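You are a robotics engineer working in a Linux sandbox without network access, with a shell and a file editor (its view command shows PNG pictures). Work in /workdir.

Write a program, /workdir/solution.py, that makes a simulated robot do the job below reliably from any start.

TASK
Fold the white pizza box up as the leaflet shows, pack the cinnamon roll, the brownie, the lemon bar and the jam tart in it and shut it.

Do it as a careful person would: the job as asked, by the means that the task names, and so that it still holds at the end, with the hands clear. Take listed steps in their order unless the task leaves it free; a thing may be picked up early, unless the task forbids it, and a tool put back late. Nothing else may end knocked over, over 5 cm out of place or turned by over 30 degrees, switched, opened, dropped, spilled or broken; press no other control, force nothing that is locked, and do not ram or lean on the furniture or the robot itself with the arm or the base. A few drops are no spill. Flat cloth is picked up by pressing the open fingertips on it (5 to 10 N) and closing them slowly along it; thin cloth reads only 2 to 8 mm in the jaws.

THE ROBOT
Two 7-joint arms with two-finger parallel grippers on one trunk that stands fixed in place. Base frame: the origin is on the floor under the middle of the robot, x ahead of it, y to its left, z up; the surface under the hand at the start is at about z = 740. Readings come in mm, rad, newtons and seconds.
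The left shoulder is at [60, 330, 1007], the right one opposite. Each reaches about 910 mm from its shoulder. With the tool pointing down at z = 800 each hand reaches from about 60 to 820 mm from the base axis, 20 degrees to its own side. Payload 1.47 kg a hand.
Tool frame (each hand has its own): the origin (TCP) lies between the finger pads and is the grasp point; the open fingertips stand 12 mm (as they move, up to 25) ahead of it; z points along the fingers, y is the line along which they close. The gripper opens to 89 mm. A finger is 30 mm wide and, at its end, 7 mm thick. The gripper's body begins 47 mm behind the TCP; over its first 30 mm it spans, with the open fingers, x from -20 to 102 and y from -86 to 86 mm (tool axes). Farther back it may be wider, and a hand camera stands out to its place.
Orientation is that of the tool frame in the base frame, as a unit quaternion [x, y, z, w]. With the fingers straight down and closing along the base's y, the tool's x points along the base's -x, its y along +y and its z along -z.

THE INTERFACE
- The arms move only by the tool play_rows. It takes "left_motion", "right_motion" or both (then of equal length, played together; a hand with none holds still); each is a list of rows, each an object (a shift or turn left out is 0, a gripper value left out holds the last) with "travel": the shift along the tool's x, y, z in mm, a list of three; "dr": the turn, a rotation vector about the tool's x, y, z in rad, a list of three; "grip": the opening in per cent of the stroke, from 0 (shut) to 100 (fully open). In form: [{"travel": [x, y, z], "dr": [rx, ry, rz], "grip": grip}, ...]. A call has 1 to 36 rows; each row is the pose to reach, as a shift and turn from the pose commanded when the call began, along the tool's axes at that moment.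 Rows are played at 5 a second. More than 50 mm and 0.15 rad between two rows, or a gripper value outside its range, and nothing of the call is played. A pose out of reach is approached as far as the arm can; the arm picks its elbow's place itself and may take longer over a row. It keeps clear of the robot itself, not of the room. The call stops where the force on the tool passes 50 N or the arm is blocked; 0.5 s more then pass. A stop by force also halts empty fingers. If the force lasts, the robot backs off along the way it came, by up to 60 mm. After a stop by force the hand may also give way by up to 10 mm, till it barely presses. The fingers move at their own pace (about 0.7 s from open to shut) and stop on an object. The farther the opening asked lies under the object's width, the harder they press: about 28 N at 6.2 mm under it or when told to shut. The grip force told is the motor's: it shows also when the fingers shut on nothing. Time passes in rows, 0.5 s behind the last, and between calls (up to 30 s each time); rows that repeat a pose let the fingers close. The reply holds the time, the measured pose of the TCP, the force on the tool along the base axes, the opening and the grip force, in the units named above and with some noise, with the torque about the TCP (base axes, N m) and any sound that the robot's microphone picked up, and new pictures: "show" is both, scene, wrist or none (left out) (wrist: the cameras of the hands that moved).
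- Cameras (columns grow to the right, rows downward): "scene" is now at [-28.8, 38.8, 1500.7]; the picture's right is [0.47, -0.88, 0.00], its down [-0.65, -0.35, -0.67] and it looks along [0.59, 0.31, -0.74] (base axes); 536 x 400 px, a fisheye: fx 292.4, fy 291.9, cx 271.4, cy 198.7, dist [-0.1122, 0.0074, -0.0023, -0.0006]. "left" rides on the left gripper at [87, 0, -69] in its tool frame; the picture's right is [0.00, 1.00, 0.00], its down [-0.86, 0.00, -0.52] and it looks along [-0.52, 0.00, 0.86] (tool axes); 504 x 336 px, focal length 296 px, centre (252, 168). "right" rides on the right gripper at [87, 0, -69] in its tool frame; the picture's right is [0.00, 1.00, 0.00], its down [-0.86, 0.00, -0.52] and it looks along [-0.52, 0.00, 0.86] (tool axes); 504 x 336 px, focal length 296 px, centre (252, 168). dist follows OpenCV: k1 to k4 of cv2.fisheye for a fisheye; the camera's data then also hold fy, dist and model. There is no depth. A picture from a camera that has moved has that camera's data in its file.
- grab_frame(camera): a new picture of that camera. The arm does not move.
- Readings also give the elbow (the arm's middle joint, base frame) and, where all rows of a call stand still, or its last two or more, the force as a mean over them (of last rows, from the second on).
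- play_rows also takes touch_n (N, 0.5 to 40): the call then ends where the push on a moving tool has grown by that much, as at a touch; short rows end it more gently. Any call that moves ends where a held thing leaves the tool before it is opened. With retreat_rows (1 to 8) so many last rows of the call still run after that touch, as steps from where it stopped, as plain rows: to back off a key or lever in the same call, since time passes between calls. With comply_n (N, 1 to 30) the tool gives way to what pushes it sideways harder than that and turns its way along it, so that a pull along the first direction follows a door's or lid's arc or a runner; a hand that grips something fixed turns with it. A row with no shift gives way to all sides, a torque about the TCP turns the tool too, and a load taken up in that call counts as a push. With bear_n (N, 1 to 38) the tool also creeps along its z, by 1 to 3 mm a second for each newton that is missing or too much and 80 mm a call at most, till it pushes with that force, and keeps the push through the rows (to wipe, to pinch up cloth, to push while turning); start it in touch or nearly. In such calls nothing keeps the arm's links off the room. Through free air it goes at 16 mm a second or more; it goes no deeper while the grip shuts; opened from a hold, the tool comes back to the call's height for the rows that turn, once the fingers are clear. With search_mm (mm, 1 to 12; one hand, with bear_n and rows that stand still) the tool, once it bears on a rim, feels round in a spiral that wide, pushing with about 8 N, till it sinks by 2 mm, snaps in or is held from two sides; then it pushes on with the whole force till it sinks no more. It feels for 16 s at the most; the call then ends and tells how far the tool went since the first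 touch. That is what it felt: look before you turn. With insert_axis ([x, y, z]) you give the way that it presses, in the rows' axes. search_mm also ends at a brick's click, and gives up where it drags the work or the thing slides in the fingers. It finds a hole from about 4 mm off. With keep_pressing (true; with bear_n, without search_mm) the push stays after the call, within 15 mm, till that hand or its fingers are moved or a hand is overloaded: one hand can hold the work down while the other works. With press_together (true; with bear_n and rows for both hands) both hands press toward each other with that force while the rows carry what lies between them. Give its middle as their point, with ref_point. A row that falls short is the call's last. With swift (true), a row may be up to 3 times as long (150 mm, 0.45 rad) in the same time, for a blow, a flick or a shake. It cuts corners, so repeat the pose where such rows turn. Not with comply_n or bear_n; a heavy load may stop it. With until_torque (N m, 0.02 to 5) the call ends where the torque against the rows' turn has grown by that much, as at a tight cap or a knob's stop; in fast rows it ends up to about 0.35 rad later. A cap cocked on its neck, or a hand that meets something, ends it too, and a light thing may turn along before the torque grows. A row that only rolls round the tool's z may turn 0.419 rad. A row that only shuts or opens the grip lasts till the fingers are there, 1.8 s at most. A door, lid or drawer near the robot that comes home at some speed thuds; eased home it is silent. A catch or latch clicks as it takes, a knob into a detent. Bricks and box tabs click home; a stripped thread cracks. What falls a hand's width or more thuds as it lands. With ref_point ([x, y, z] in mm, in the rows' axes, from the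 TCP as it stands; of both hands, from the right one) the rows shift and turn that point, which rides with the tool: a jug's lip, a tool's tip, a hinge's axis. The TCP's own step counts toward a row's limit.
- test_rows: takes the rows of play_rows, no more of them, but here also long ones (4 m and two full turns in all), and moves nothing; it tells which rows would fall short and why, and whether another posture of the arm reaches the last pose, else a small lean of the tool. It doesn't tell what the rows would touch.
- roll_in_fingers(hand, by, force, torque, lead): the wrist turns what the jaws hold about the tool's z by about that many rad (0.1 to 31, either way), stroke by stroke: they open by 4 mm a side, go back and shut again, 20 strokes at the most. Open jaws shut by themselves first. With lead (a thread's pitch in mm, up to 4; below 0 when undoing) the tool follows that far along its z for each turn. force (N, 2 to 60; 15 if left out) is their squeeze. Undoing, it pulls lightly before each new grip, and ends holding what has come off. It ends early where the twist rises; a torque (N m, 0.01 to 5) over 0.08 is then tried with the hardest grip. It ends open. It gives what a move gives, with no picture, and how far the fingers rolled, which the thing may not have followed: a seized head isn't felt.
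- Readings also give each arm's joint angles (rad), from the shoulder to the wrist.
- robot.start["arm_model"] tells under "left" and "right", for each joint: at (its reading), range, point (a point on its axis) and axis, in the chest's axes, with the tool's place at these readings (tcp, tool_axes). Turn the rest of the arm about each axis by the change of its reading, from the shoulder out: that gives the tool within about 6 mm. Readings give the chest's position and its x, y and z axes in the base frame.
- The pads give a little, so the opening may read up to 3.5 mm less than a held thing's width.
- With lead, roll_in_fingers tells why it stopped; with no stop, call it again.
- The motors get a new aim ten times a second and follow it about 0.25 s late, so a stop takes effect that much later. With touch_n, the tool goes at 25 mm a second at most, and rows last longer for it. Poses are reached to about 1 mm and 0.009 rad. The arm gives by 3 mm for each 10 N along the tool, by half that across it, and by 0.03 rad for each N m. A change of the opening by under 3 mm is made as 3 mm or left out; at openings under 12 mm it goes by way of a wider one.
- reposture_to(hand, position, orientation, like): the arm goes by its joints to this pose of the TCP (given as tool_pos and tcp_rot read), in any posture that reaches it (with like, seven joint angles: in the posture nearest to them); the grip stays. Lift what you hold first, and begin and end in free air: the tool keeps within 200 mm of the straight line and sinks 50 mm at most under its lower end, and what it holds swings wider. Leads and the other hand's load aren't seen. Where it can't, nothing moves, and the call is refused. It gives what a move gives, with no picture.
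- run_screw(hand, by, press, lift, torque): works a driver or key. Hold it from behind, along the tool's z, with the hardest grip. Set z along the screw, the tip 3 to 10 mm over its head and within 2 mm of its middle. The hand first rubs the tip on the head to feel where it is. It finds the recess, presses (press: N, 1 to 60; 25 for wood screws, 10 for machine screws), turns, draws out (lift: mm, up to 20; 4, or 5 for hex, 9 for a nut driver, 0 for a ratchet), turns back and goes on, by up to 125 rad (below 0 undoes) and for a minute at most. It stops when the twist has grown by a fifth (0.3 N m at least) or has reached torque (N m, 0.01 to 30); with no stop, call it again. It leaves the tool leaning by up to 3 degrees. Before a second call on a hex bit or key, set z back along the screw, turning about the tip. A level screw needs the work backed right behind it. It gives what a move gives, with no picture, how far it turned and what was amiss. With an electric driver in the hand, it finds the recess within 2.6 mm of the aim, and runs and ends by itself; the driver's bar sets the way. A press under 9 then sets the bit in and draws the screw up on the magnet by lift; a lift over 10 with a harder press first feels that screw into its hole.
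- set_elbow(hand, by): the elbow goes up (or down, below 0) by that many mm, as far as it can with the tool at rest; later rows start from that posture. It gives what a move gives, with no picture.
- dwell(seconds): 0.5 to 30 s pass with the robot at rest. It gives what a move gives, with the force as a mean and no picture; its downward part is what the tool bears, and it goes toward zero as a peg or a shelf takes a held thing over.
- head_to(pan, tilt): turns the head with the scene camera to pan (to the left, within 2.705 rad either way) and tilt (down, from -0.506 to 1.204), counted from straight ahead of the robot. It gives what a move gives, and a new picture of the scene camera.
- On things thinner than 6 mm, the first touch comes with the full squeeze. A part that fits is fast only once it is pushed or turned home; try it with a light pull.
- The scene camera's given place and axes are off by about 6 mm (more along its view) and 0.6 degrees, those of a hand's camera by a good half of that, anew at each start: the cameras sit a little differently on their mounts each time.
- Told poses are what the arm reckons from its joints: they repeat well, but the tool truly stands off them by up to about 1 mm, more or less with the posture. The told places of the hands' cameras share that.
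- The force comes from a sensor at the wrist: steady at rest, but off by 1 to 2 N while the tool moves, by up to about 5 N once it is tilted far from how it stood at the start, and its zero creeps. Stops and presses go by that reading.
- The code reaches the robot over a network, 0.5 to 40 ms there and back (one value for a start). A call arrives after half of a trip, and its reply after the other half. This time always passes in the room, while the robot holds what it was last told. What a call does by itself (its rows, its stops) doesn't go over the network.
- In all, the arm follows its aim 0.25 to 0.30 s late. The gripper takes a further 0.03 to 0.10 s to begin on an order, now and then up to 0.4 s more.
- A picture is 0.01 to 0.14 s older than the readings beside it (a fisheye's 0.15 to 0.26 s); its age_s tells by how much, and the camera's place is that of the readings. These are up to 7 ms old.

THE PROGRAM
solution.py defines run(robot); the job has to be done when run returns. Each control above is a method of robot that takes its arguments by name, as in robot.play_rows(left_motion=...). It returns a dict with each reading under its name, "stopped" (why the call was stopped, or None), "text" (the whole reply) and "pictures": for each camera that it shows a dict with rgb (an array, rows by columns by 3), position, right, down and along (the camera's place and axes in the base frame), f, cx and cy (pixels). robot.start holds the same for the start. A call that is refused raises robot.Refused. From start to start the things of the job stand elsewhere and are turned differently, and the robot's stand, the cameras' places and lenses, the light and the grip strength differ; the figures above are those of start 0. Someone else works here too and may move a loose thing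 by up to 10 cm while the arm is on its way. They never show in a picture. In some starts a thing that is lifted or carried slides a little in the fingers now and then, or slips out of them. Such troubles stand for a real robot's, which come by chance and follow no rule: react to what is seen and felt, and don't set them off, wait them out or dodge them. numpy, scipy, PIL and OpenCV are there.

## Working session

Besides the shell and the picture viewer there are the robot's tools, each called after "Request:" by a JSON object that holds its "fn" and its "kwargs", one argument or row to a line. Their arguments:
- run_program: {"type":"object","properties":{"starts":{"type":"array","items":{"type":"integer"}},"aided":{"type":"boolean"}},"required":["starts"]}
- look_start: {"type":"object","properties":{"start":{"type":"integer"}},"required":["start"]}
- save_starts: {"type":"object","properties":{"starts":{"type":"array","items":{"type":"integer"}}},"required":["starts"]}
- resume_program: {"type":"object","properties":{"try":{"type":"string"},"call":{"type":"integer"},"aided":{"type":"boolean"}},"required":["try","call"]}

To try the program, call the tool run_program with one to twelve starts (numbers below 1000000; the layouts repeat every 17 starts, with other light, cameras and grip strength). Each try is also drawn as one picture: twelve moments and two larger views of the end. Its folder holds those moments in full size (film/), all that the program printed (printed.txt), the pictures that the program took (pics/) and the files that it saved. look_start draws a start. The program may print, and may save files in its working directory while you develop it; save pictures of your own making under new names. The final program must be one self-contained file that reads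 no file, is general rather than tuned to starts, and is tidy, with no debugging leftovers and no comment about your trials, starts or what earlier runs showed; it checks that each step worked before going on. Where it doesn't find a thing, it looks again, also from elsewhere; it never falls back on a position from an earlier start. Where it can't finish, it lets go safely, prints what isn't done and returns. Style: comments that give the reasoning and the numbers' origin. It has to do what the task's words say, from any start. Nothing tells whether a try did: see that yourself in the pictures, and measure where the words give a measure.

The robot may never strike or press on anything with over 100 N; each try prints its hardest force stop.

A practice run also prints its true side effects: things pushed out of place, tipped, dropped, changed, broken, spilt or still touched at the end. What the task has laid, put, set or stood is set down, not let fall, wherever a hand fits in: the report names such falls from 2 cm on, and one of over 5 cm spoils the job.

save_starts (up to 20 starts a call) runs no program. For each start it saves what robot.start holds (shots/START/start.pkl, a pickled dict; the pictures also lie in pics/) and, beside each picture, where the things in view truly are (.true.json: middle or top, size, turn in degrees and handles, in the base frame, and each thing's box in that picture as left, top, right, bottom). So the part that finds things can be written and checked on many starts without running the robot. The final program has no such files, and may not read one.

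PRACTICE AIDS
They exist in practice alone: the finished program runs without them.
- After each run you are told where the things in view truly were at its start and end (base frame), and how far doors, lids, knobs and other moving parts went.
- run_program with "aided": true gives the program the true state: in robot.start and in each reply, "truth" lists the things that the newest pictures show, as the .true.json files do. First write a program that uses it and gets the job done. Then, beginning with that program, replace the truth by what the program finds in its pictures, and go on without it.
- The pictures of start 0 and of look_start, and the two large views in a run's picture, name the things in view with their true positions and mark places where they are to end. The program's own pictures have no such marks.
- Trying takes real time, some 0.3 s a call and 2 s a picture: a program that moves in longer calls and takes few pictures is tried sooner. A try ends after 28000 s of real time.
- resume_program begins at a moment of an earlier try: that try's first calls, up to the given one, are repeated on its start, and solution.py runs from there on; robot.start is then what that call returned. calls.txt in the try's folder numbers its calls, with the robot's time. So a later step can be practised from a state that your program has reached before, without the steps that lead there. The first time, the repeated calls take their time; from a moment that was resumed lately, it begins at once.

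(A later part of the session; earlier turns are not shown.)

```bash
cd /workdir; cat parts/60_pack.py; cat parts/20_motion.py
```

```text
# ---------------------------------------------------------------- packing

class Packing(Folding):
    """The right hand takes each pastry to a corner of the tray."""

    # Place (u, v) and spin of the hand. The square ones go to the back, where the lid leaves room for a
    # finger; in front the fingers stand on the diagonal, clear of both walls.
    SLOTS = {"cinnamon roll": (33, -33, -135), "brownie": (33, 36, 0), "lemon bar": (-33, 36, 0), "jam tart": (-33, -33, -45)}
    STANDS = ((600, -170), (420, -170), (560, 150), (380, 150), (520, -430))  # from these the camera covers the arm's reach
    LOW, HIGH = 10, 70  # fingertips over the table: just clear of the tin's rim, and with a pastry clear of the walls

    def __init__(self, robot):
        super().__init__(robot)
        self.pastries = pastries()

    def seek(self, pastry):
        """Find the pastry, first where it was last seen, and note the others that are in view."""
        last = [(pastry.frame.origin, 250)] if pastry.frame else []
        for stand, height in last + [(stand, 380) for stand in self.STANDS]:
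            view = self.look(RIGHT, stand, height)
            if pastry in [p for p in self.pastries if p.find(view, stand, 0.7 * height)]:
                return
        raise Trouble("the %s is not to be seen" % pastry.name)

    def plan_carry(self, pastry, width):
        """The hand's places (x, y, spin) from pastry to slot, with most room for the fingers and for the camera."""
        box, (u, v, slot_spin) = self.box, self.SLOTS[pastry.name]
        card = box.edges(box.frame, box.angle, UP)[0]
        around = np.vstack([p.outline() for p in self.pastries if p is not pastry and p.frame] + [card[card[:, 2] > TABLE + 20]])
        spins = pastry.frame.yaw + vec(*pastry.facets) if pastry.facets else np.arange(0, 360, 10)
        plans = []
        for first in -(-spins % 360):
            x, y, z = np.abs(Frame(*pastry.frame.origin, first).local(around)).T
            # a finger is 30 mm wide; it is 10 mm thick beside a pastry and 17 mm at the height of a wall
            thick = np.where(z > 20, 17, 10)
            gap = np.hypot(np.maximum(x - 15, 0), np.maximum(np.abs(y - (width + thick) / 2) - thick / 2, 0)).min()
            for last in box.frame.yaw + slot_spin + vec(0, -180):
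                way = np.linspace((*pastry.frame.origin[:2], first), (*box.frame.world((u, v, 0))[:2], last), 6)
                camera = way[:, :2] - 102 * np.stack([cosd(way[:, 2]), sind(way[:, 2])], 1)
                ends = [self.hands.arm[RIGHT].posture(ROOM.pose((*end[:2], self.LOW), end[2])) for end in way[[0, -1]]]
                if gap > 0 and min(first, last) > -290 and all(end is not None for end in ends):
                    plans.append((min(gap, 10) + min(self.table.room(camera, True).min(), 20) - abs(first - last) / 90, way))
        if not plans:
            raise Trouble("there is no room to grip the %s" % pastry.name)
        return max(plans, key=lambda plan: plan[0])[1]

    def grip_softly(self, pastry):
        """Under 1.5 N a pastry stays behind, and from 7 N it keeps a dent. The fingers take no small
        steps and overshoot in long ones, so each try starts from 5.5 mm wider."""
        H = self.hands
        place, axes, wide = H.pose(RIGHT)
        pose = lambda width: (place + axes[:, 2] * (finger_reach(wide) - finger_reach(width)), axes, width)
        for step in range(3, 8):
            width = pastry.size[0] - pastry.give * step / 3
            H.move(RIGHT, [pose(width + 5.5)] * 2 + [pose(width)] * 5)
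            if H.squeeze(RIGHT) > 2:
                return width
        raise Trouble("the fingers find nothing between them")

    def carry(self, pastry):
        H = self.hands
        at = lambda place, z, width: ROOM.pose((*place[:2], z), place[2], width)
        self.seek(pastry)
        wide = pastry.size[0] + 10
        way = self.plan_carry(pastry, wide)
        H.swing(RIGHT, at(way[0], 130, wide))
        H.move(RIGHT, [at(way[0], 110, wide), at(way[0], 50, wide)])
        # a last look, since it may have been moved meanwhile
        if not pastry.find(self.view(RIGHT), way[0], 14, 0.5) or np.linalg.norm(pastry.frame.origin[:2] - way[0, :2]) > 7:
            raise Trouble("it is no longer where it was")
        H.move(RIGHT, [at(way[0], self.LOW, wide)], 20, touch_n=3)
        if H.tip(RIGHT)[2] > TABLE + self.LOW + 4:
            raise Trouble("a finger comes down on something")
        width = self.grip_softly(pastry)
        H.carrying = True
        # if something is in the way at its slot, it goes back to where it was
        for route in (way, way[::-1]):
            H.move(RIGHT, [at(route[0], self.HIGH, width)], 80)
            H.move(RIGHT, [at(place, self.HIGH, width) for place in route[1:]], 150)
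            if H.squeeze(RIGHT) < 1.2:
                raise Trouble("it has slipped out of the fingers")
            H.move(RIGHT, [at(route[-1], self.LOW - 3, width)], 20, touch_n=3)
            height = H.tip(RIGHT)[2] - TABLE
            if height < self.LOW + 13:  # by that much it may have slid down in the fingers
                break
        H.carrying = False
        H.move(RIGHT, [at(route[-1], height, pastry.size[0] + 5)] * 4)

    def in_tray(self):
        """The pastries that are seen at their slots."""
        box = self.box
        view = self.look(RIGHT, box.frame.world((0, 10, 0)), 300)
        if box.fit([view]) < 0.6:
            self.park(RIGHT)
            self.locate()
            self.park(LEFT)
            view = self.look(RIGHT, box.frame.world((0, 10, 0)), 300)
        return [p for p in self.pastries if p.find(view, box.frame.origin, 70)
                and np.abs(box.frame.local(p.frame.origin)[:2] - self.SLOTS[p.name][:2]).max() < 9]

    def pack(self):
        self.park(LEFT)
        tries, packed = dict.fromkeys(self.pastries, 5), []
        while len(packed) < len(self.pastries):
            missing = [p for p in self.pastries if p not in packed]
            pastry = next((p for p in missing if tries[p]), None)
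            if pastry is None:
                raise Trouble("still outside the box: " + ", ".join(p.name for p in missing))
            tries[pastry] -= 1
            try:
                self.carry(pastry)
                packed.append(pastry)
            except Trouble as trouble:
                print("Packing the %s: %s" % (pastry.name, trouble))
            self.hands.carrying = False
            self.let_go(RIGHT)
            packed = [p for p in self.in_tray() if p in packed]
        self.park(RIGHT)


# ---------------------------------------------------------------- the arms

class Arm:
    """One arm's kinematics, from the model that the robot gives at the start."""

    def __init__(self, start, hand):
        model = start["arm_model"][hand]
        chest, at = np.array(start["chest axes"]).T, np.array(start["chest position"])
        self.mirror = 1 if hand == RIGHT else -1
        self.zero, self.limits = np.array(model["at"]), np.array(model["range"])
        self.points = np.array(model["point"]) @ chest.T + at
        self.joint_axes = np.array(model["axis"]) @ chest.T
        self.tcp = chest @ model["tcp"] + at
        self.tool = Rotation.from_matrix(chest @ np.array(model["tool_axes"]).T).as_matrix()

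    def forward(self, q):
        rot, shift, points, axes = np.eye(3), np.zeros(3), [], []
        for point, axis, angle in zip(self.points, self.joint_axes, np.degrees(q - self.zero)):
            points.append(rot @ point + shift)
            axes.append(rot @ axis)
            step = turn(axis, angle)
            shift, rot = shift + rot @ (point - step @ point), rot @ step
        return rot @ self.tcp + shift, rot @ self.tool, np.array(points), np.array(axes)

    def balls(self, q, width):
        """The arm and its hand as a string of balls (x, y, z, radius), sized from pictures of it."""
        tcp, tool, p, axes = self.forward(np.array(q))
        elbow = p[4] + axes[4] * ((p[3] - p[4]) @ axes[4])
        hand = lambda *a: tcp + tool @ a
        links = [(p[0], p[1], 80), (p[1], p[2], 80), (p[2], p[3], 65), (p[3] - axes[3] * 55, p[3] + axes[3] * 55, 60),
                 (p[3], elbow, 60), (elbow, p[4], 55), (p[5] - axes[5] * 35, p[5] + axes[5] * 35, 48),
                 (p[6] - tool[:, 2] * 105, p[6], 45), (hand(35, 0, -120), hand(87, 0, -82), 22)]
        ahead = finger_reach(width)
        for s in (-1, 1):
            knuckle = hand(0, s * (width / 2 + 10), ahead - 45)
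            links += [(hand(0, s * 22, -135), hand(0, s * 22, -75), 35), (hand(0, s * (width / 2 + 4), ahead - 8), knuckle, 17),
                      (knuckle, hand(0, s * (0.4 * width + 40), ahead - 70), 17)]
        return np.array([(*at, r) for a, b, r in links for at in np.linspace(a, b, int(np.linalg.norm(b - a) / r * 2) + 2)])

    def posture(self, pose, swivel=-0.3):
        """Joint angles for a pose with the elbow up and a little out, or None if out of reach."""
        place, axes = pose[:2]
        bearing = self.mirror * np.arctan2(*(place - self.points[0])[1::-1])
        spin = np.arctan2(-axes[0, 1], axes[1, 1]) * self.mirror
        for twist in (swivel, swivel + 0.5, swivel - 0.5):
            q = vec(bearing - twist, 0.4, twist, 1.7, 0, 1.2, bearing - spin - np.pi)
            for _ in range(60):
                at, rot, points, joint_axes = self.forward(q)
                error = np.r_[(place - at) / 300, Rotation.from_matrix(axes @ rot.T).as_rotvec()]
                if np.abs(error).max() < 1e-3:
                    break
                jac = np.vstack([np.cross(joint_axes, at - points).T / 300, joint_axes.T]) * (1, 1, .2, 1, 1, 1, 1)
                step = jac.T @ np.linalg.solve(jac @ jac.T + 1e-3 * np.eye(6), error) * (1, 1, .2, 1, 1, 1, 1)
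                q += step * min(1.0, 0.3 / np.abs(step).max())
            q[6] = np.radians(wrap(np.degrees(q[6])))
            if np.abs(error).max() < 2e-3 and min((q - self.limits[:, 0]).min(), (self.limits[:, 1] - q).min()) > 0.12:
                return q
        return None


class Hands:
    """Moves the hands along absolute poses, and keeps the newest readings."""

    def __init__(self, robot):
        self.robot, self.reading = robot, dict(robot.start)
        self.arm = {h: Arm(robot.start, h) for h in (LEFT, RIGHT)}
        self.asked = {h: robot.start[h + "_grip_width"] for h in (LEFT, RIGHT)}
        self.carrying, self.clicks = False, 0
        self.aim = {}  # the pose last commanded, where known: under load the hand stands some mm off it

    def call(self, name, **args):
        try:
            reply = getattr(self.robot, name)(**args)
        except self.robot.Refused as refusal:
            raise Trouble(str(refusal))
        self.reading.update(reply)
        self.clicks += sum(line.count("click") for line in reply["text"].splitlines() if "heard" in line)
        return reply

    def balls(self):
        return np.vstack([arm.balls(self.reading[h + "_joint angles"], self.opening(h)) for h, arm in self.arm.items()])

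    def pose(self, hand, shift=(0, 0, 0), width=None):
        axes = Rotation.from_quat(self.reading[hand + "_tcp_rot"]).as_matrix()
        return vec(*self.reading[hand + "_tool_pos"]) + shift, axes, self.asked[hand] if width is None else width

    def opening(self, hand):
        return self.reading[hand + "_grip_width"]

    def tip(self, hand, side=0.0):
        place, axes, _ = self.pose(hand)
        return place + axes @ vec(0, side, finger_reach(self.opening(hand)))

    def force(self, hand):
        return vec(*self.reading[hand + "_force"])

    def squeeze(self, hand):
        return self.reading[hand + "_finger_force"]

    def move_both(self, paths, speed=200.0, push=None, **options):
        """Play each hand's list of poses together. `push` is (newtons, direction) to bear with."""
        starts = {h: self.aim[h] if h in self.aim and np.linalg.norm(self.force(h)) > 1.5 else self.pose(h) for h in paths}
        self.aim = {}
        dense = {h: [] for h in paths}
        last = dict(starts)
        for targets in zip(*paths.values()):
            legs = {h: (last[h], t, Rotation.from_matrix(last[h][1].T @ t[1]).as_rotvec()) for h, t in zip(paths, targets)}
            # five rows a second, each within the 50 mm and 0.15 rad that a row may take
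            count = int(np.ceil(max(max(np.linalg.norm(b[0] - a[0]) / min(speed / 5, 45), np.linalg.norm(r) / 0.13, 1)
                                    for a, b, r in legs.values())))
            for h, (a, b, r) in legs.items():
                for t in np.arange(1, count + 1) / count:
                    dense[h].append((a[0] + (b[0] - a[0]) * t, a[1] @ Rotation.from_rotvec(r * t).as_matrix(),
                                     a[2] + (b[2] - a[2]) * t))
                last[h] = b
        first, total = 0, len(dense[next(iter(paths))])
        while first < total:
            args = dict(options)
            for h, (place, axes, _) in starts.items():
                chunk = dense[h][first:first + 36]
                args[h + "_motion"] = [{"travel": (axes.T @ (p - place)).tolist(),
                                        "dr": Rotation.from_matrix(axes.T @ r).as_rotvec().tolist(),
                                        "grip": float(np.clip(100 * w / STROKE, 0, 100))} for p, r, w in chunk]
                if push:
                    args.update(bear_n=push[0], insert_axis=(axes.T @ push[1] / np.linalg.norm(push[1])).tolist())
                starts[h], self.asked[h] = chunk[-1], chunk[-1][2]
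            stopped = self.call("play_rows", **args)["stopped"]
            if not stopped:
                first += 36
            elif "touch_n" in options and "as was asked" in stopped:
                return True
            elif "left the tool" in stopped and not (self.carrying and self.squeeze(RIGHT) < 1.2):
                # card or cake that gives way between the fingers reads like a lost load: go on from that row
                row = re.search(r"row (\d+)", stopped)
                first = min(first + max(int(row.group(1)) - 1, 1) if row else total, total - 1)
                starts = {h: self.pose(h) for h in paths}
            else:
                raise Trouble(stopped)
        self.aim = {} if push else starts
        return False

    def move(self, hand, poses, speed=200.0, **options):
        """One hand along a list of poses; tells whether a touch ended the move."""
        return self.move_both({hand: poses}, speed, **options)

    def bear(self, hand, newtons, direction, seconds, keep=False):
        options = {"keep_pressing": True} if keep else {}
        self.move(hand, [self.pose(hand)] * int(seconds * 5), push=(newtons, direction), **options)

    def wait(self, seconds):
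        self.call("dwell", seconds=seconds)

    def grip(self, hand, width, rows=4):
        self.move(hand, [(*self.aim.get(hand, self.pose(hand))[:2], width)] * rows)

    def swing(self, hand, pose, swivel=-0.3):
        """Go by the joints into a fresh posture: long runs of rows let the elbow wander."""
        joints = self.arm[hand].posture(pose, swivel)
        if joints is None:
            raise Trouble("the %s hand does not reach %s" % (hand, pose[0].round()))
        self.aim = {}
        self.call("reposture_to", hand=hand, position=pose[0].tolist(),
                  orientation=Rotation.from_matrix(pose[1]).as_quat().tolist(), like=joints.tolist())
```

```bash
cd /workdir; cat parts/10_geom.py parts/37_pastry.py parts/40_bench.py parts/90_run.py; cat dev/build.sh dev/sum.sh dev/res.sh dev/gx.sh; ls dev parts
```

```text
import re

import cv2
import numpy as np
from scipy import ndimage
from scipy.optimize import least_squares
from scipy.spatial.transform import Rotation

LEFT, RIGHT = "left", "right"
UP = np.array([0.0, 0.0, 1.0])
DOWN = np.diag([-1.0, 1.0, -1.0])  # tool axes with the fingers down and the camera toward the robot
STROKE = 88.9                      # the gripper's full opening
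TABLE = 740.0                      # height of the table top
CARD = 2.6                         # thickness of the card
TIN = TABLE + 4                    # height of the baking tin's floor
CAMERA = np.array([87.0, 0, -69])  # a hand's camera in its tool frame
CUBE = [(x, y, z) for x in (-1, 1) for y in (-1, 1) for z in (-1, 1)]


class Trouble(Exception):
    """A step did not work out."""


def vec(*a):
    return np.array(a, float)


def sind(a):
    return np.sin(np.radians(a))


def cosd(a):
    return np.cos(np.radians(a))


def wrap(a):
    return (a + 180.0) % 360.0 - 180.0


def turn(axis, degrees):
    """Rotation matrix about an axis."""
    x, y, z = np.asarray(axis, float) / np.linalg.norm(axis)
    k = np.array([[0, -z, y], [z, 0, -x], [-y, x, 0]])
    return np.eye(3) + sind(degrees) * k + (1 - cosd(degrees)) * k @ k


def finger_reach(width):
    """How far the fingertips stand ahead of the TCP: they ride on 54.8 mm parallel links."""
    return np.sqrt(54.8 ** 2 - (width / 2 - 9) ** 2) - 29.7


class Frame:
    """A frame that lies on the table: origin and turn about the vertical."""

    def __init__(self, x, y, z, yaw):
        self.origin, self.yaw, self.axes = vec(x, y, z), float(yaw), turn(UP, yaw)

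    def world(self, p):
        return np.asarray(p, float) @ self.axes.T + self.origin

    def local(self, p):
        return (np.asarray(p, float) - self.origin) @ self.axes

    def sub(self, x, y, yaw):
        return Frame(*self.world((x, y, 0)), self.yaw + yaw)

    def pose(self, tip, spin, width=0.0, lean=(0, 0), side=0.0):
        """Hand pose (TCP, axes, opening) with the fingertips' middle at `tip`.

        The hand is spun by `spin` degrees from DOWN and leans toward +x, +y by `lean` degrees.
        With `side`, the point placed at `tip` lies that far along the closing line instead."""
        tilt = np.hypot(*lean)
        axes = self.axes @ (turn((-lean[1], lean[0], 0), tilt) if tilt else np.eye(3)) @ turn(UP, spin) @ DOWN
        return self.world(tip) - axes @ vec(0, side, finger_reach(width)), axes, width


ROOM = Frame(0, 0, TABLE, 0)


# ---------------------------------------------------------------- the pastries

class Pastry:
    """A pastry is known by its top: `drawing(x, y)` is how that looks, out to `window` mm from its middle,
    in the mix `tint` of the picture's logarithms. Such a match is blind to exposure and colour cast."""

    def __init__(self, name, size, give, facets, tint, window, drawing):
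        self.name, self.size, self.give, self.facets = name, size, give, facets
        self.tint, self.window, self.drawing = tint, window, drawing
        self.frame = None

    def find(self, view, around, span, least=0.65):
        """Look within `span` mm of a point; where the top is seen there, note its place and turn."""
        reach = span + self.window
        plane = grid(around[0] - reach, around[0] + reach, around[1] - reach, around[1] + reach, TIN + self.size[2], 1)
        pixels = view.project(plane)
        cue = sample(np.log(view.rgb) @ np.float32(self.tint), pixels)
        x, y = np.mgrid[-self.window:self.window + 1, -self.window:self.window + 1]
        disc = np.hypot(x, y) <= self.window
        mean = lambda image, weight=1: cv2.matchTemplate(image, np.float32(disc * weight / disc.sum()), cv2.TM_CCORR)
        # the constant keeps faint grain from counting; a top that is partly hidden does not count either
        contrast = np.sqrt(np.abs(mean(cue * cue) - mean(cue) ** 2) + 0.07 ** 2)
        whole = mean(np.float32(sample(view.clear, pixels))) > 0.75
        best = 0.0
        for yaw in range(0, 360, 3) if np.ptp(self.drawing(x, y) - self.drawing(-y, x)) else [0]:
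            drawn = ndimage.gaussian_filter(self.drawing(x * cosd(yaw) + y * sind(yaw), y * cosd(yaw) - x * sind(yaw)), 1)
            score = mean(cue, (drawn - drawn[disc].mean()) / drawn[disc].std()) / contrast * whole
            if score.max() > best:
                i, j = np.unravel_index(score.argmax(), score.shape)
                best, frame = score.max(), Frame(*plane[i + self.window, j + self.window, :2], TABLE, yaw)
        self.score = best
        if best > least:
            self.frame = frame
        return best > least

    def outline(self):
        ring = np.array([(cosd(a), sind(a), 0) for a in range(0, 360, 9)])
        return self.frame.world((ring / np.abs(ring).max(1, keepdims=True) if self.facets else ring) * self.size / 2)


def pastries():
    """Sizes (x, y, height) and patterns as measured in pictures, the mm that each gives under 2.5 N,
    and for those with straight sides the hand's spins, from their own turn, that grip them."""
    almonds = ((-12.3, 11.6), (-11.3, -9.6), (1.8, 3.1), (9.9, -11.6), (13, 10.9))
    return [Pastry("cinnamon roll", vec(51, 51, 28), 6.5, (), (0, 0, 1), 20,
                   lambda x, y: np.cos(2 * np.pi * np.hypot(x, y) / 7.2 - np.arctan2(y, x))),
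            Pastry("brownie", vec(46, 46, 23), 5, (0, 90, 180, 270), (0, 1, 0), 20,
                   lambda x, y: sum(1.0 * (np.hypot(x - a, y - b) < 4) for a, b in almonds)),
            Pastry("lemon bar", vec(42, 52, 22), 1.8, (90, 270), (-0.4, 1.2, -0.5), 36,
                   lambda x, y: 1.0 * (np.abs(x) < 20) * (np.abs(y) < 25)),
            Pastry("jam tart", vec(52, 52, 20), 6, (), (0.5, -1, 0.5), 25,
                   lambda x, y: 1.0 * (np.hypot(x, y) < 20))]


# ---------------------------------------------------------------- looking, holding and shifting

class Bench:
    """What all steps share: finding the box, keeping it in reach, holding it down, and trying again."""

    PARK = {LEFT: (330, 560, 270), RIGHT: (330, -400, 270)}  # here the arms leave the table in view

    def __init__(self, robot):
        self.hands, self.box, self.table = Hands(robot), Box(), None
        self.mount = {camera: np.zeros(6) for camera in ("scene", LEFT, RIGHT)}
        self.braced = {}
        self.place = None  # where the box is to lie for the work in hand

    def view(self, camera):
        self.hands.wait(0.5)  # a picture is older than its readings, so it is taken at rest
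        picture = self.hands.call("grab_frame", camera=camera)["pictures"][camera]
        return View(picture, self.hands.balls(), self.mount[camera])

    def look(self, hand, at, height, spin=180, tilts=(20, 10, 0, -10)):
        """A picture from above a point of the table. Tilted by 31 degrees, a hand's camera would look straight down."""
        H = self.hands
        for tilt in tilts:
            axes = turn(UP, spin) @ DOWN @ turn((0, 1, 0), tilt)
            pose = vec(*at[:2], TABLE + height) - axes @ CAMERA, axes, STROKE
            if H.arm[hand].posture(pose) is not None:
                break
        H.swing(hand, pose)
        H.grip(hand, STROKE, 1)
        return self.view(hand)

    def park(self, hand):
        pose = ROOM.pose(self.PARK[hand], 180, STROKE)
        if np.linalg.norm(self.hands.pose(hand)[0] - pose[0]) > 10:
            self.hands.swing(hand, pose)

    def let_go(self, hand):
        """Let go of whatever the hand holds or presses, and rise straight clear of it."""
        H = self.hands
        if hand in self.braced:
            back = -self.braced.pop(hand)
            H.move(hand, [H.pose(hand, back * 0.5 + 5 * UP), H.pose(hand, back + 12 * UP)])
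        elif H.opening(hand) > H.asked[hand] + 1.5:
            H.grip(hand, min(H.opening(hand) + 12, STROKE))
        clear = TABLE + 110
        if hand == LEFT and self.box.angle["back wall"]:
            # this hand works round the raised lid, which is 170 mm high: it first draws back along its fingers
            clear = TABLE + 220
            if H.tip(hand)[2] < clear:
                H.move(hand, [H.pose(hand, -50 * H.pose(hand)[1][:, 2])], 150)
        rise = clear - H.tip(hand)[2]
        if rise > 5:
            H.move(hand, [H.pose(hand, rise * UP)], 150)

    def withdraw(self):
        """Both hands come clear, the holder last; the right arm makes room for the left one's camera."""
        for hand in sorted((RIGHT, LEFT), key=lambda h: h in self.braced):
            self.let_go(hand)
        self.park(RIGHT)

    def survey(self):
        """Find the box anew, and the bare table round it, with the scene camera."""
        H, box = self.hands, self.box
        for hand in (RIGHT, LEFT):
            self.park(hand)
        for pan, tilt in ((0.25, 1.0), (0.55, 0.9), (-0.1, 0.9)):
            H.call("head_to", pan=pan, tilt=tilt)
            scene = self.view("scene")
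            box.search(scene)
            box.fit([scene], reaches=(6, 3, 3))
            close = self.look(LEFT, box.frame.world((0, 60, 0)) + (30, 0, 0), 330)
            box.fit([close])
            if box.fit([scene, close], [self.mount["scene"], self.mount[LEFT].copy()], (8, 4, 3, 3)) > 0.6:
                self.table = Table(scene, box)
                return
            self.park(LEFT)
        raise Trouble("the box is not to be seen")

    def locate(self, v=40, gauge=()):
        """Measure the box's place, and the named creases, from above the point v of its middle line."""
        box = self.box
        for last in (False, True):
            expected = dict(box.angle)
            view = self.look(LEFT, box.frame.world((0, v, 0)) + (30, 0, 0), 390 if box.angle["back wall"] else 330)
            share = box.fit([view])
            if gauge:
                box.angle.update(expected)
                for name in gauge:
                    box.gauge(view, name)
                share = box.fit([view], reaches=(8, 3, 3))
            if share > 0.6:
                return
            box.angle.update(expected)
            if not last:
                self.survey()
        raise Trouble("the box does not look as it should")

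    def calibrate(self):
        """The hands' cameras sit some mm off their told places. Pictures of the flat blank with the
        hands spun three ways tell those errors from the blank's own place."""
        box = self.box
        for _ in range(3):
            views, mounts = [], []
            for hand, stands in ((LEFT, ((20, 220, 260, 180), (20, -70, 260, 180), (0, 20, 220, 90), (0, 100, 220, 270))),
                                 (RIGHT, ((20, 60, 260, 180), (20, -130, 260, 180), (0, -30, 220, 270), (0, -90, 220, 90)))):
                for u, v, height, spin in stands:
                    views.append(self.look(hand, box.frame.world((u, v, 0)), height, spin))
                    mounts.append(self.mount[hand])
                self.park(hand)
            if box.fit(views, mounts) > 0.8:
                return
            for hand in (LEFT, RIGHT):
                self.mount[hand][:] = 0
            self.survey()
        raise Trouble("the cameras do not agree on the blank")

    def slide(self):
        """Both hands press on flat panels and take the box toward its place, as far as one such hold serves.
        A single hand would do for a shift, but its fingertips slip in a turn."""
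        H, box = self.hands, self.box
        middle = vec(0, 60, 0)  # the blank's centre of weight
        ends = [vec(*frame.world(middle)[:2], frame.yaw) for frame in (box.frame, self.place)]
        way = self.table.way(*ends, box.footprint() - middle[:2])
        # slowly: an arm that sets off fast dips into the table
        steps = [way[0]] + [p for a, b in zip(way, way[1:])
                            for p in np.linspace(a, b, int((np.abs(b - a) / (4, 4, 1.2)).max()) + 2)[1:]]
        frames = [Frame(x, y, TABLE, yaw).sub(*-middle[:2], 0) for x, y, yaw in steps]
        tracks = np.array([frame.world(box.flat_spots()) for frame in frames]).swapaxes(0, 1)

        def merit(pair):
            # both hands over the table, in reach with the fingers down, and on their own sides of each other
            left, right = pair
            good = (left[:, 1] - right[:, 1] > 150) & (np.linalg.norm(left - right, axis=1) > 195)
            for hand, track in zip((LEFT, RIGHT), pair):
                reach = np.linalg.norm((track - H.arm[hand].points[0])[:, :2], axis=1)
                good &= (track[:, 0] > self.table.edge + 20) & (reach < 690) & (reach > 230) & (self.table.room(track, True) > 70)
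            return np.cumprod(good).sum(), np.linalg.norm(left[0] - right[0])

        pair = max(((left, right) for left in tracks for right in tracks), key=merit)
        count = merit(pair)[0]
        if count < 3:
            raise Trouble("there is no hold for both hands")
        paths = {}
        for hand, track in zip((LEFT, RIGHT), pair):
            at = lambda point, z: ROOM.pose((*point[:2], z), 180)
            H.swing(hand, at(track[0], 130))
            H.move(hand, [at(track[0], 100), at(track[0], 60)])
            self.touch_down(hand, at(track[0], -3))
            # the arms trail their aim by some 8 mm under this drag
            last = track[count - 1] - track[count - 2]
            beyond = [track[count - 1] + more * last / (np.linalg.norm(last) + 0.5) for more in (4, 8)]
            paths[hand] = [at(p, CARD) for p in [*track[1:count], *beyond]]
        H.move_both({hand: [H.pose(hand)] * 8 for hand in paths}, push=(14, -UP))
        H.aim = {hand: ROOM.pose((*track[0, :2], CARD), 180) for hand, track in zip((LEFT, RIGHT), pair)}
        H.move_both(paths, push=(14, -UP))
        box.frame = frames[count - 1]
        H.move_both({hand: [H.pose(hand, 110 * UP)] for hand in paths})

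    def lies_right(self, shift, degrees):
        """Whether the box lies this near to its place, with all but its lid over the table."""
        box = self.box
        front = min(box.frame.world((u, v, 0))[0] for u, v in box.footprint() if v < 135)
        return (np.abs(box.frame.origin - self.place.origin).max() < shift and abs(wrap(box.frame.yaw)) < degrees
                and front > self.table.edge + 8)

    def bring(self):
        """Bring the box to its place, unless it lies there within what the hands can spare."""
        if self.place is None or self.lies_right(22, 8):
            return
        for count in range(8):
            try:
                self.slide()
            except Trouble as trouble:
                print("Sliding the box:", trouble)
            self.withdraw()
            if self.mount[LEFT].any():
                self.locate()
            else:
                self.survey()
            if self.lies_right(min(10 + 3 * count, 22), min(4 + count, 8)):
                return
        raise Trouble("the box does not slide to its place")

    def touch_down(self, hand, pose):
        touched = self.hands.move(hand, [pose], touch_n=4)
        if not touched or self.hands.tip(hand)[2] > TABLE + 15:
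            raise Trouble("the %s hand does not find the card under it" % hand)

    def hold(self, holder, spot, lean, brace, other_pose, spin=180):
        """One hand pins the box to the table while the other comes to `other_pose` and checks where the box lies."""
        H, box = self.hands, self.box
        above = lambda z: box.frame.pose((*spot, z), spin, 0, lean)
        for hand in (LEFT, RIGHT):
            pose = above(110) if hand == holder else other_pose
            H.swing(hand, pose, -0.7 if hand == holder == RIGHT else -0.3)  # that elbow out, clear of the left arm
            H.grip(hand, pose[2], 1)
        H.move(holder, [above(60)])
        self.touch_down(holder, above(-3))
        # A pressing arm gives outward and the folding hand pushes the card, so the holder is drawn the other way.
        inward = (H.arm[holder].points[0] - H.tip(holder)) * (1, 1, 0)
        shift = self.braced[holder] = 5.5 * (inward / np.linalg.norm(inward) + box.frame.axes @ vec(*brace, 0))
        H.move(holder, [H.pose(holder, shift * min(k / 5, 1)) for k in range(9)], push=(25, -UP), keep_pressing=True)
        before = box.frame
        share = box.fit([self.view(LEFT if holder == RIGHT else RIGHT)], reaches=(10, 4, 3), doubt=3)
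        # from so near, much of the outline is hidden or in shade
        if share < 0.2 or np.linalg.norm(box.frame.origin - before.origin) > 10:
            raise Trouble("the box has moved")

    def insist(self, what, act, done, tries=4):
        """Act and check, till the check holds."""
        for _ in range(tries):
            self.bring()
            try:
                act()
            except Trouble as trouble:
                print("%s: %s" % (what, trouble))
            self.withdraw()
            if done():
                return
        raise Trouble("%s did not work out" % what)


def run(robot):
    job = Job(robot)
    steps = [("fold the box", job.fold), ("pack the pastries", job.pack), ("shut the box", job.shut)]
    try:
        while steps:
            steps[0][1]()
            steps.pop(0)
        print("The box is folded, packed and shut.")
    except Trouble as trouble:
        print("Stopped: %s. Not done: %s." % (trouble, ", ".join(name for name, _ in steps)))
    for hand in (RIGHT, LEFT):
        try:
            job.let_go(hand)
            job.park(hand)
        except Trouble as trouble:
            print("Taking the %s hand away: %s" % (hand, trouble))
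#!/bin/bash
# build.sh [dbg] < extra
cd /workdir; cat parts/*.py > solution.py
if [ "$1" = dbg ]; then cat dev/dbg.py - >> solution.py; fi
python3 -m py_compile solution.py
#!/bin/bash
# sum.sh RUN_PREFIX : the things worth reading in each try's log
for d in /workdir/runs/$1_start*; do echo "== $(basename $d)"; grep -v "^---\|locate q=0.[789]\|locate q=0.6[5-9]\|locate q=1\|survey q=0.[7-9]\|survey q=1\|calibrate q=0.[89]\|calibrate q=1\|hold q=0.[3-9]\|left the tool\|heard: click\|  tray \|  grip " $d/log.txt | sed -E 's/ +/ /g; s/\[ /[/g; s/ \]/]/g; s/ g [0-9]+//g' | cut -c1-${2:-170}; grep "^---" $d/log.txt | sed 's/ t=.*//' | uniq -c | awk '$1>1'; grep -h "Error\|Traceback" $d/printed.txt; awk -v RS='\n' '/^---/{t=$NF; sub("t=","",t); if(p) printf "%d ", t-p; else printf "%d ",t; p=t} END{print ""}' $d/log.txt; done
#!/bin/bash
# res.sh RUN TIME < run-function : build with the state saved at that time; prints the call to resume at
cd /workdir; (echo "STATE='$(cat runs/$1/state_$2.txt)'"; cat) | dev/build.sh dbg
awk -v t=$2 '$2<=t+0.05{n=$1} END{print "resume",n}' runs/$1/calls.txt
#!/bin/bash
# gx.sh 'python statements' : grip experiment at the roll
cd /workdir; cat > dev/r.py <<EOT
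def run(robot):
    J,H=restore(robot,Job); H.asked[RIGHT]=61
    place,axes,wide=H.pose(RIGHT)
    pose=lambda width,z=0:(place+z*UP+axes[:,2]*(finger_reach(wide)-finger_reach(width)),axes,width)
    f=lambda r:f"{r['right_grip_width']:.1f}:{r['right_finger_force']:.1f}"+('*' if r['stopped'] else '')
    def raw(ws,n=3,z=0):
        p,a,_=H.pose(RIGHT); t=H.reading['time']
        r=robot.play_rows(right_motion=[{"travel":(a.T@(pose(w,z)[0]-p)).tolist(),"grip":100*w/STROKE} for w in ws]); H.reading.update(r)
        out=[f(r)]; dt=r['time']-t
        for k in range(n): r=robot.dwell(seconds=0.5); out.append(f(r)); H.reading.update(r)
        if n: print(ws[0],ws[-1],'%.1f'%dt,' '.join(out))
    $1
    raw([60]*3,0)
EOT
dev/res.sh 071_start36 622.2 < dev/r.py
dev:
a.png
air.py
air2.py
air3.py
air4.py
b.png
brief.sh
build.sh
dbg.py
fing.py
g1.py
g2.py
gaps.py
gaps2.py
gx.sh
hinge.py
kin.py
l.sh
last.sh
lib0.py
lib1.py
lifts.py
logp.py
m0.png
m1.png
mk.sh
mont.py
off.py
parts_060
parts_064
parts_071
r.py
r_air.py
r_air2.py
r_front.py
r_full.py
r_lid.py
r_lift.py
reach.py
rect.py
res.pkl
res.sh
sim.py
sum.sh
t1.py
t2.py
tab.py
tops.py
v1.py
v2.py
v3.py
v4.py
v5.py
v6.py
v7.py
v8.py
vis.py
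x35.py
x37.py
x38.py
x45.py
x46.py

parts:
10_geom.py
20_motion.py
30_see.py
35_room.py
37_pastry.py
40_bench.py
50_fold.py
60_pack.py
70_shut.py
90_run.py
```

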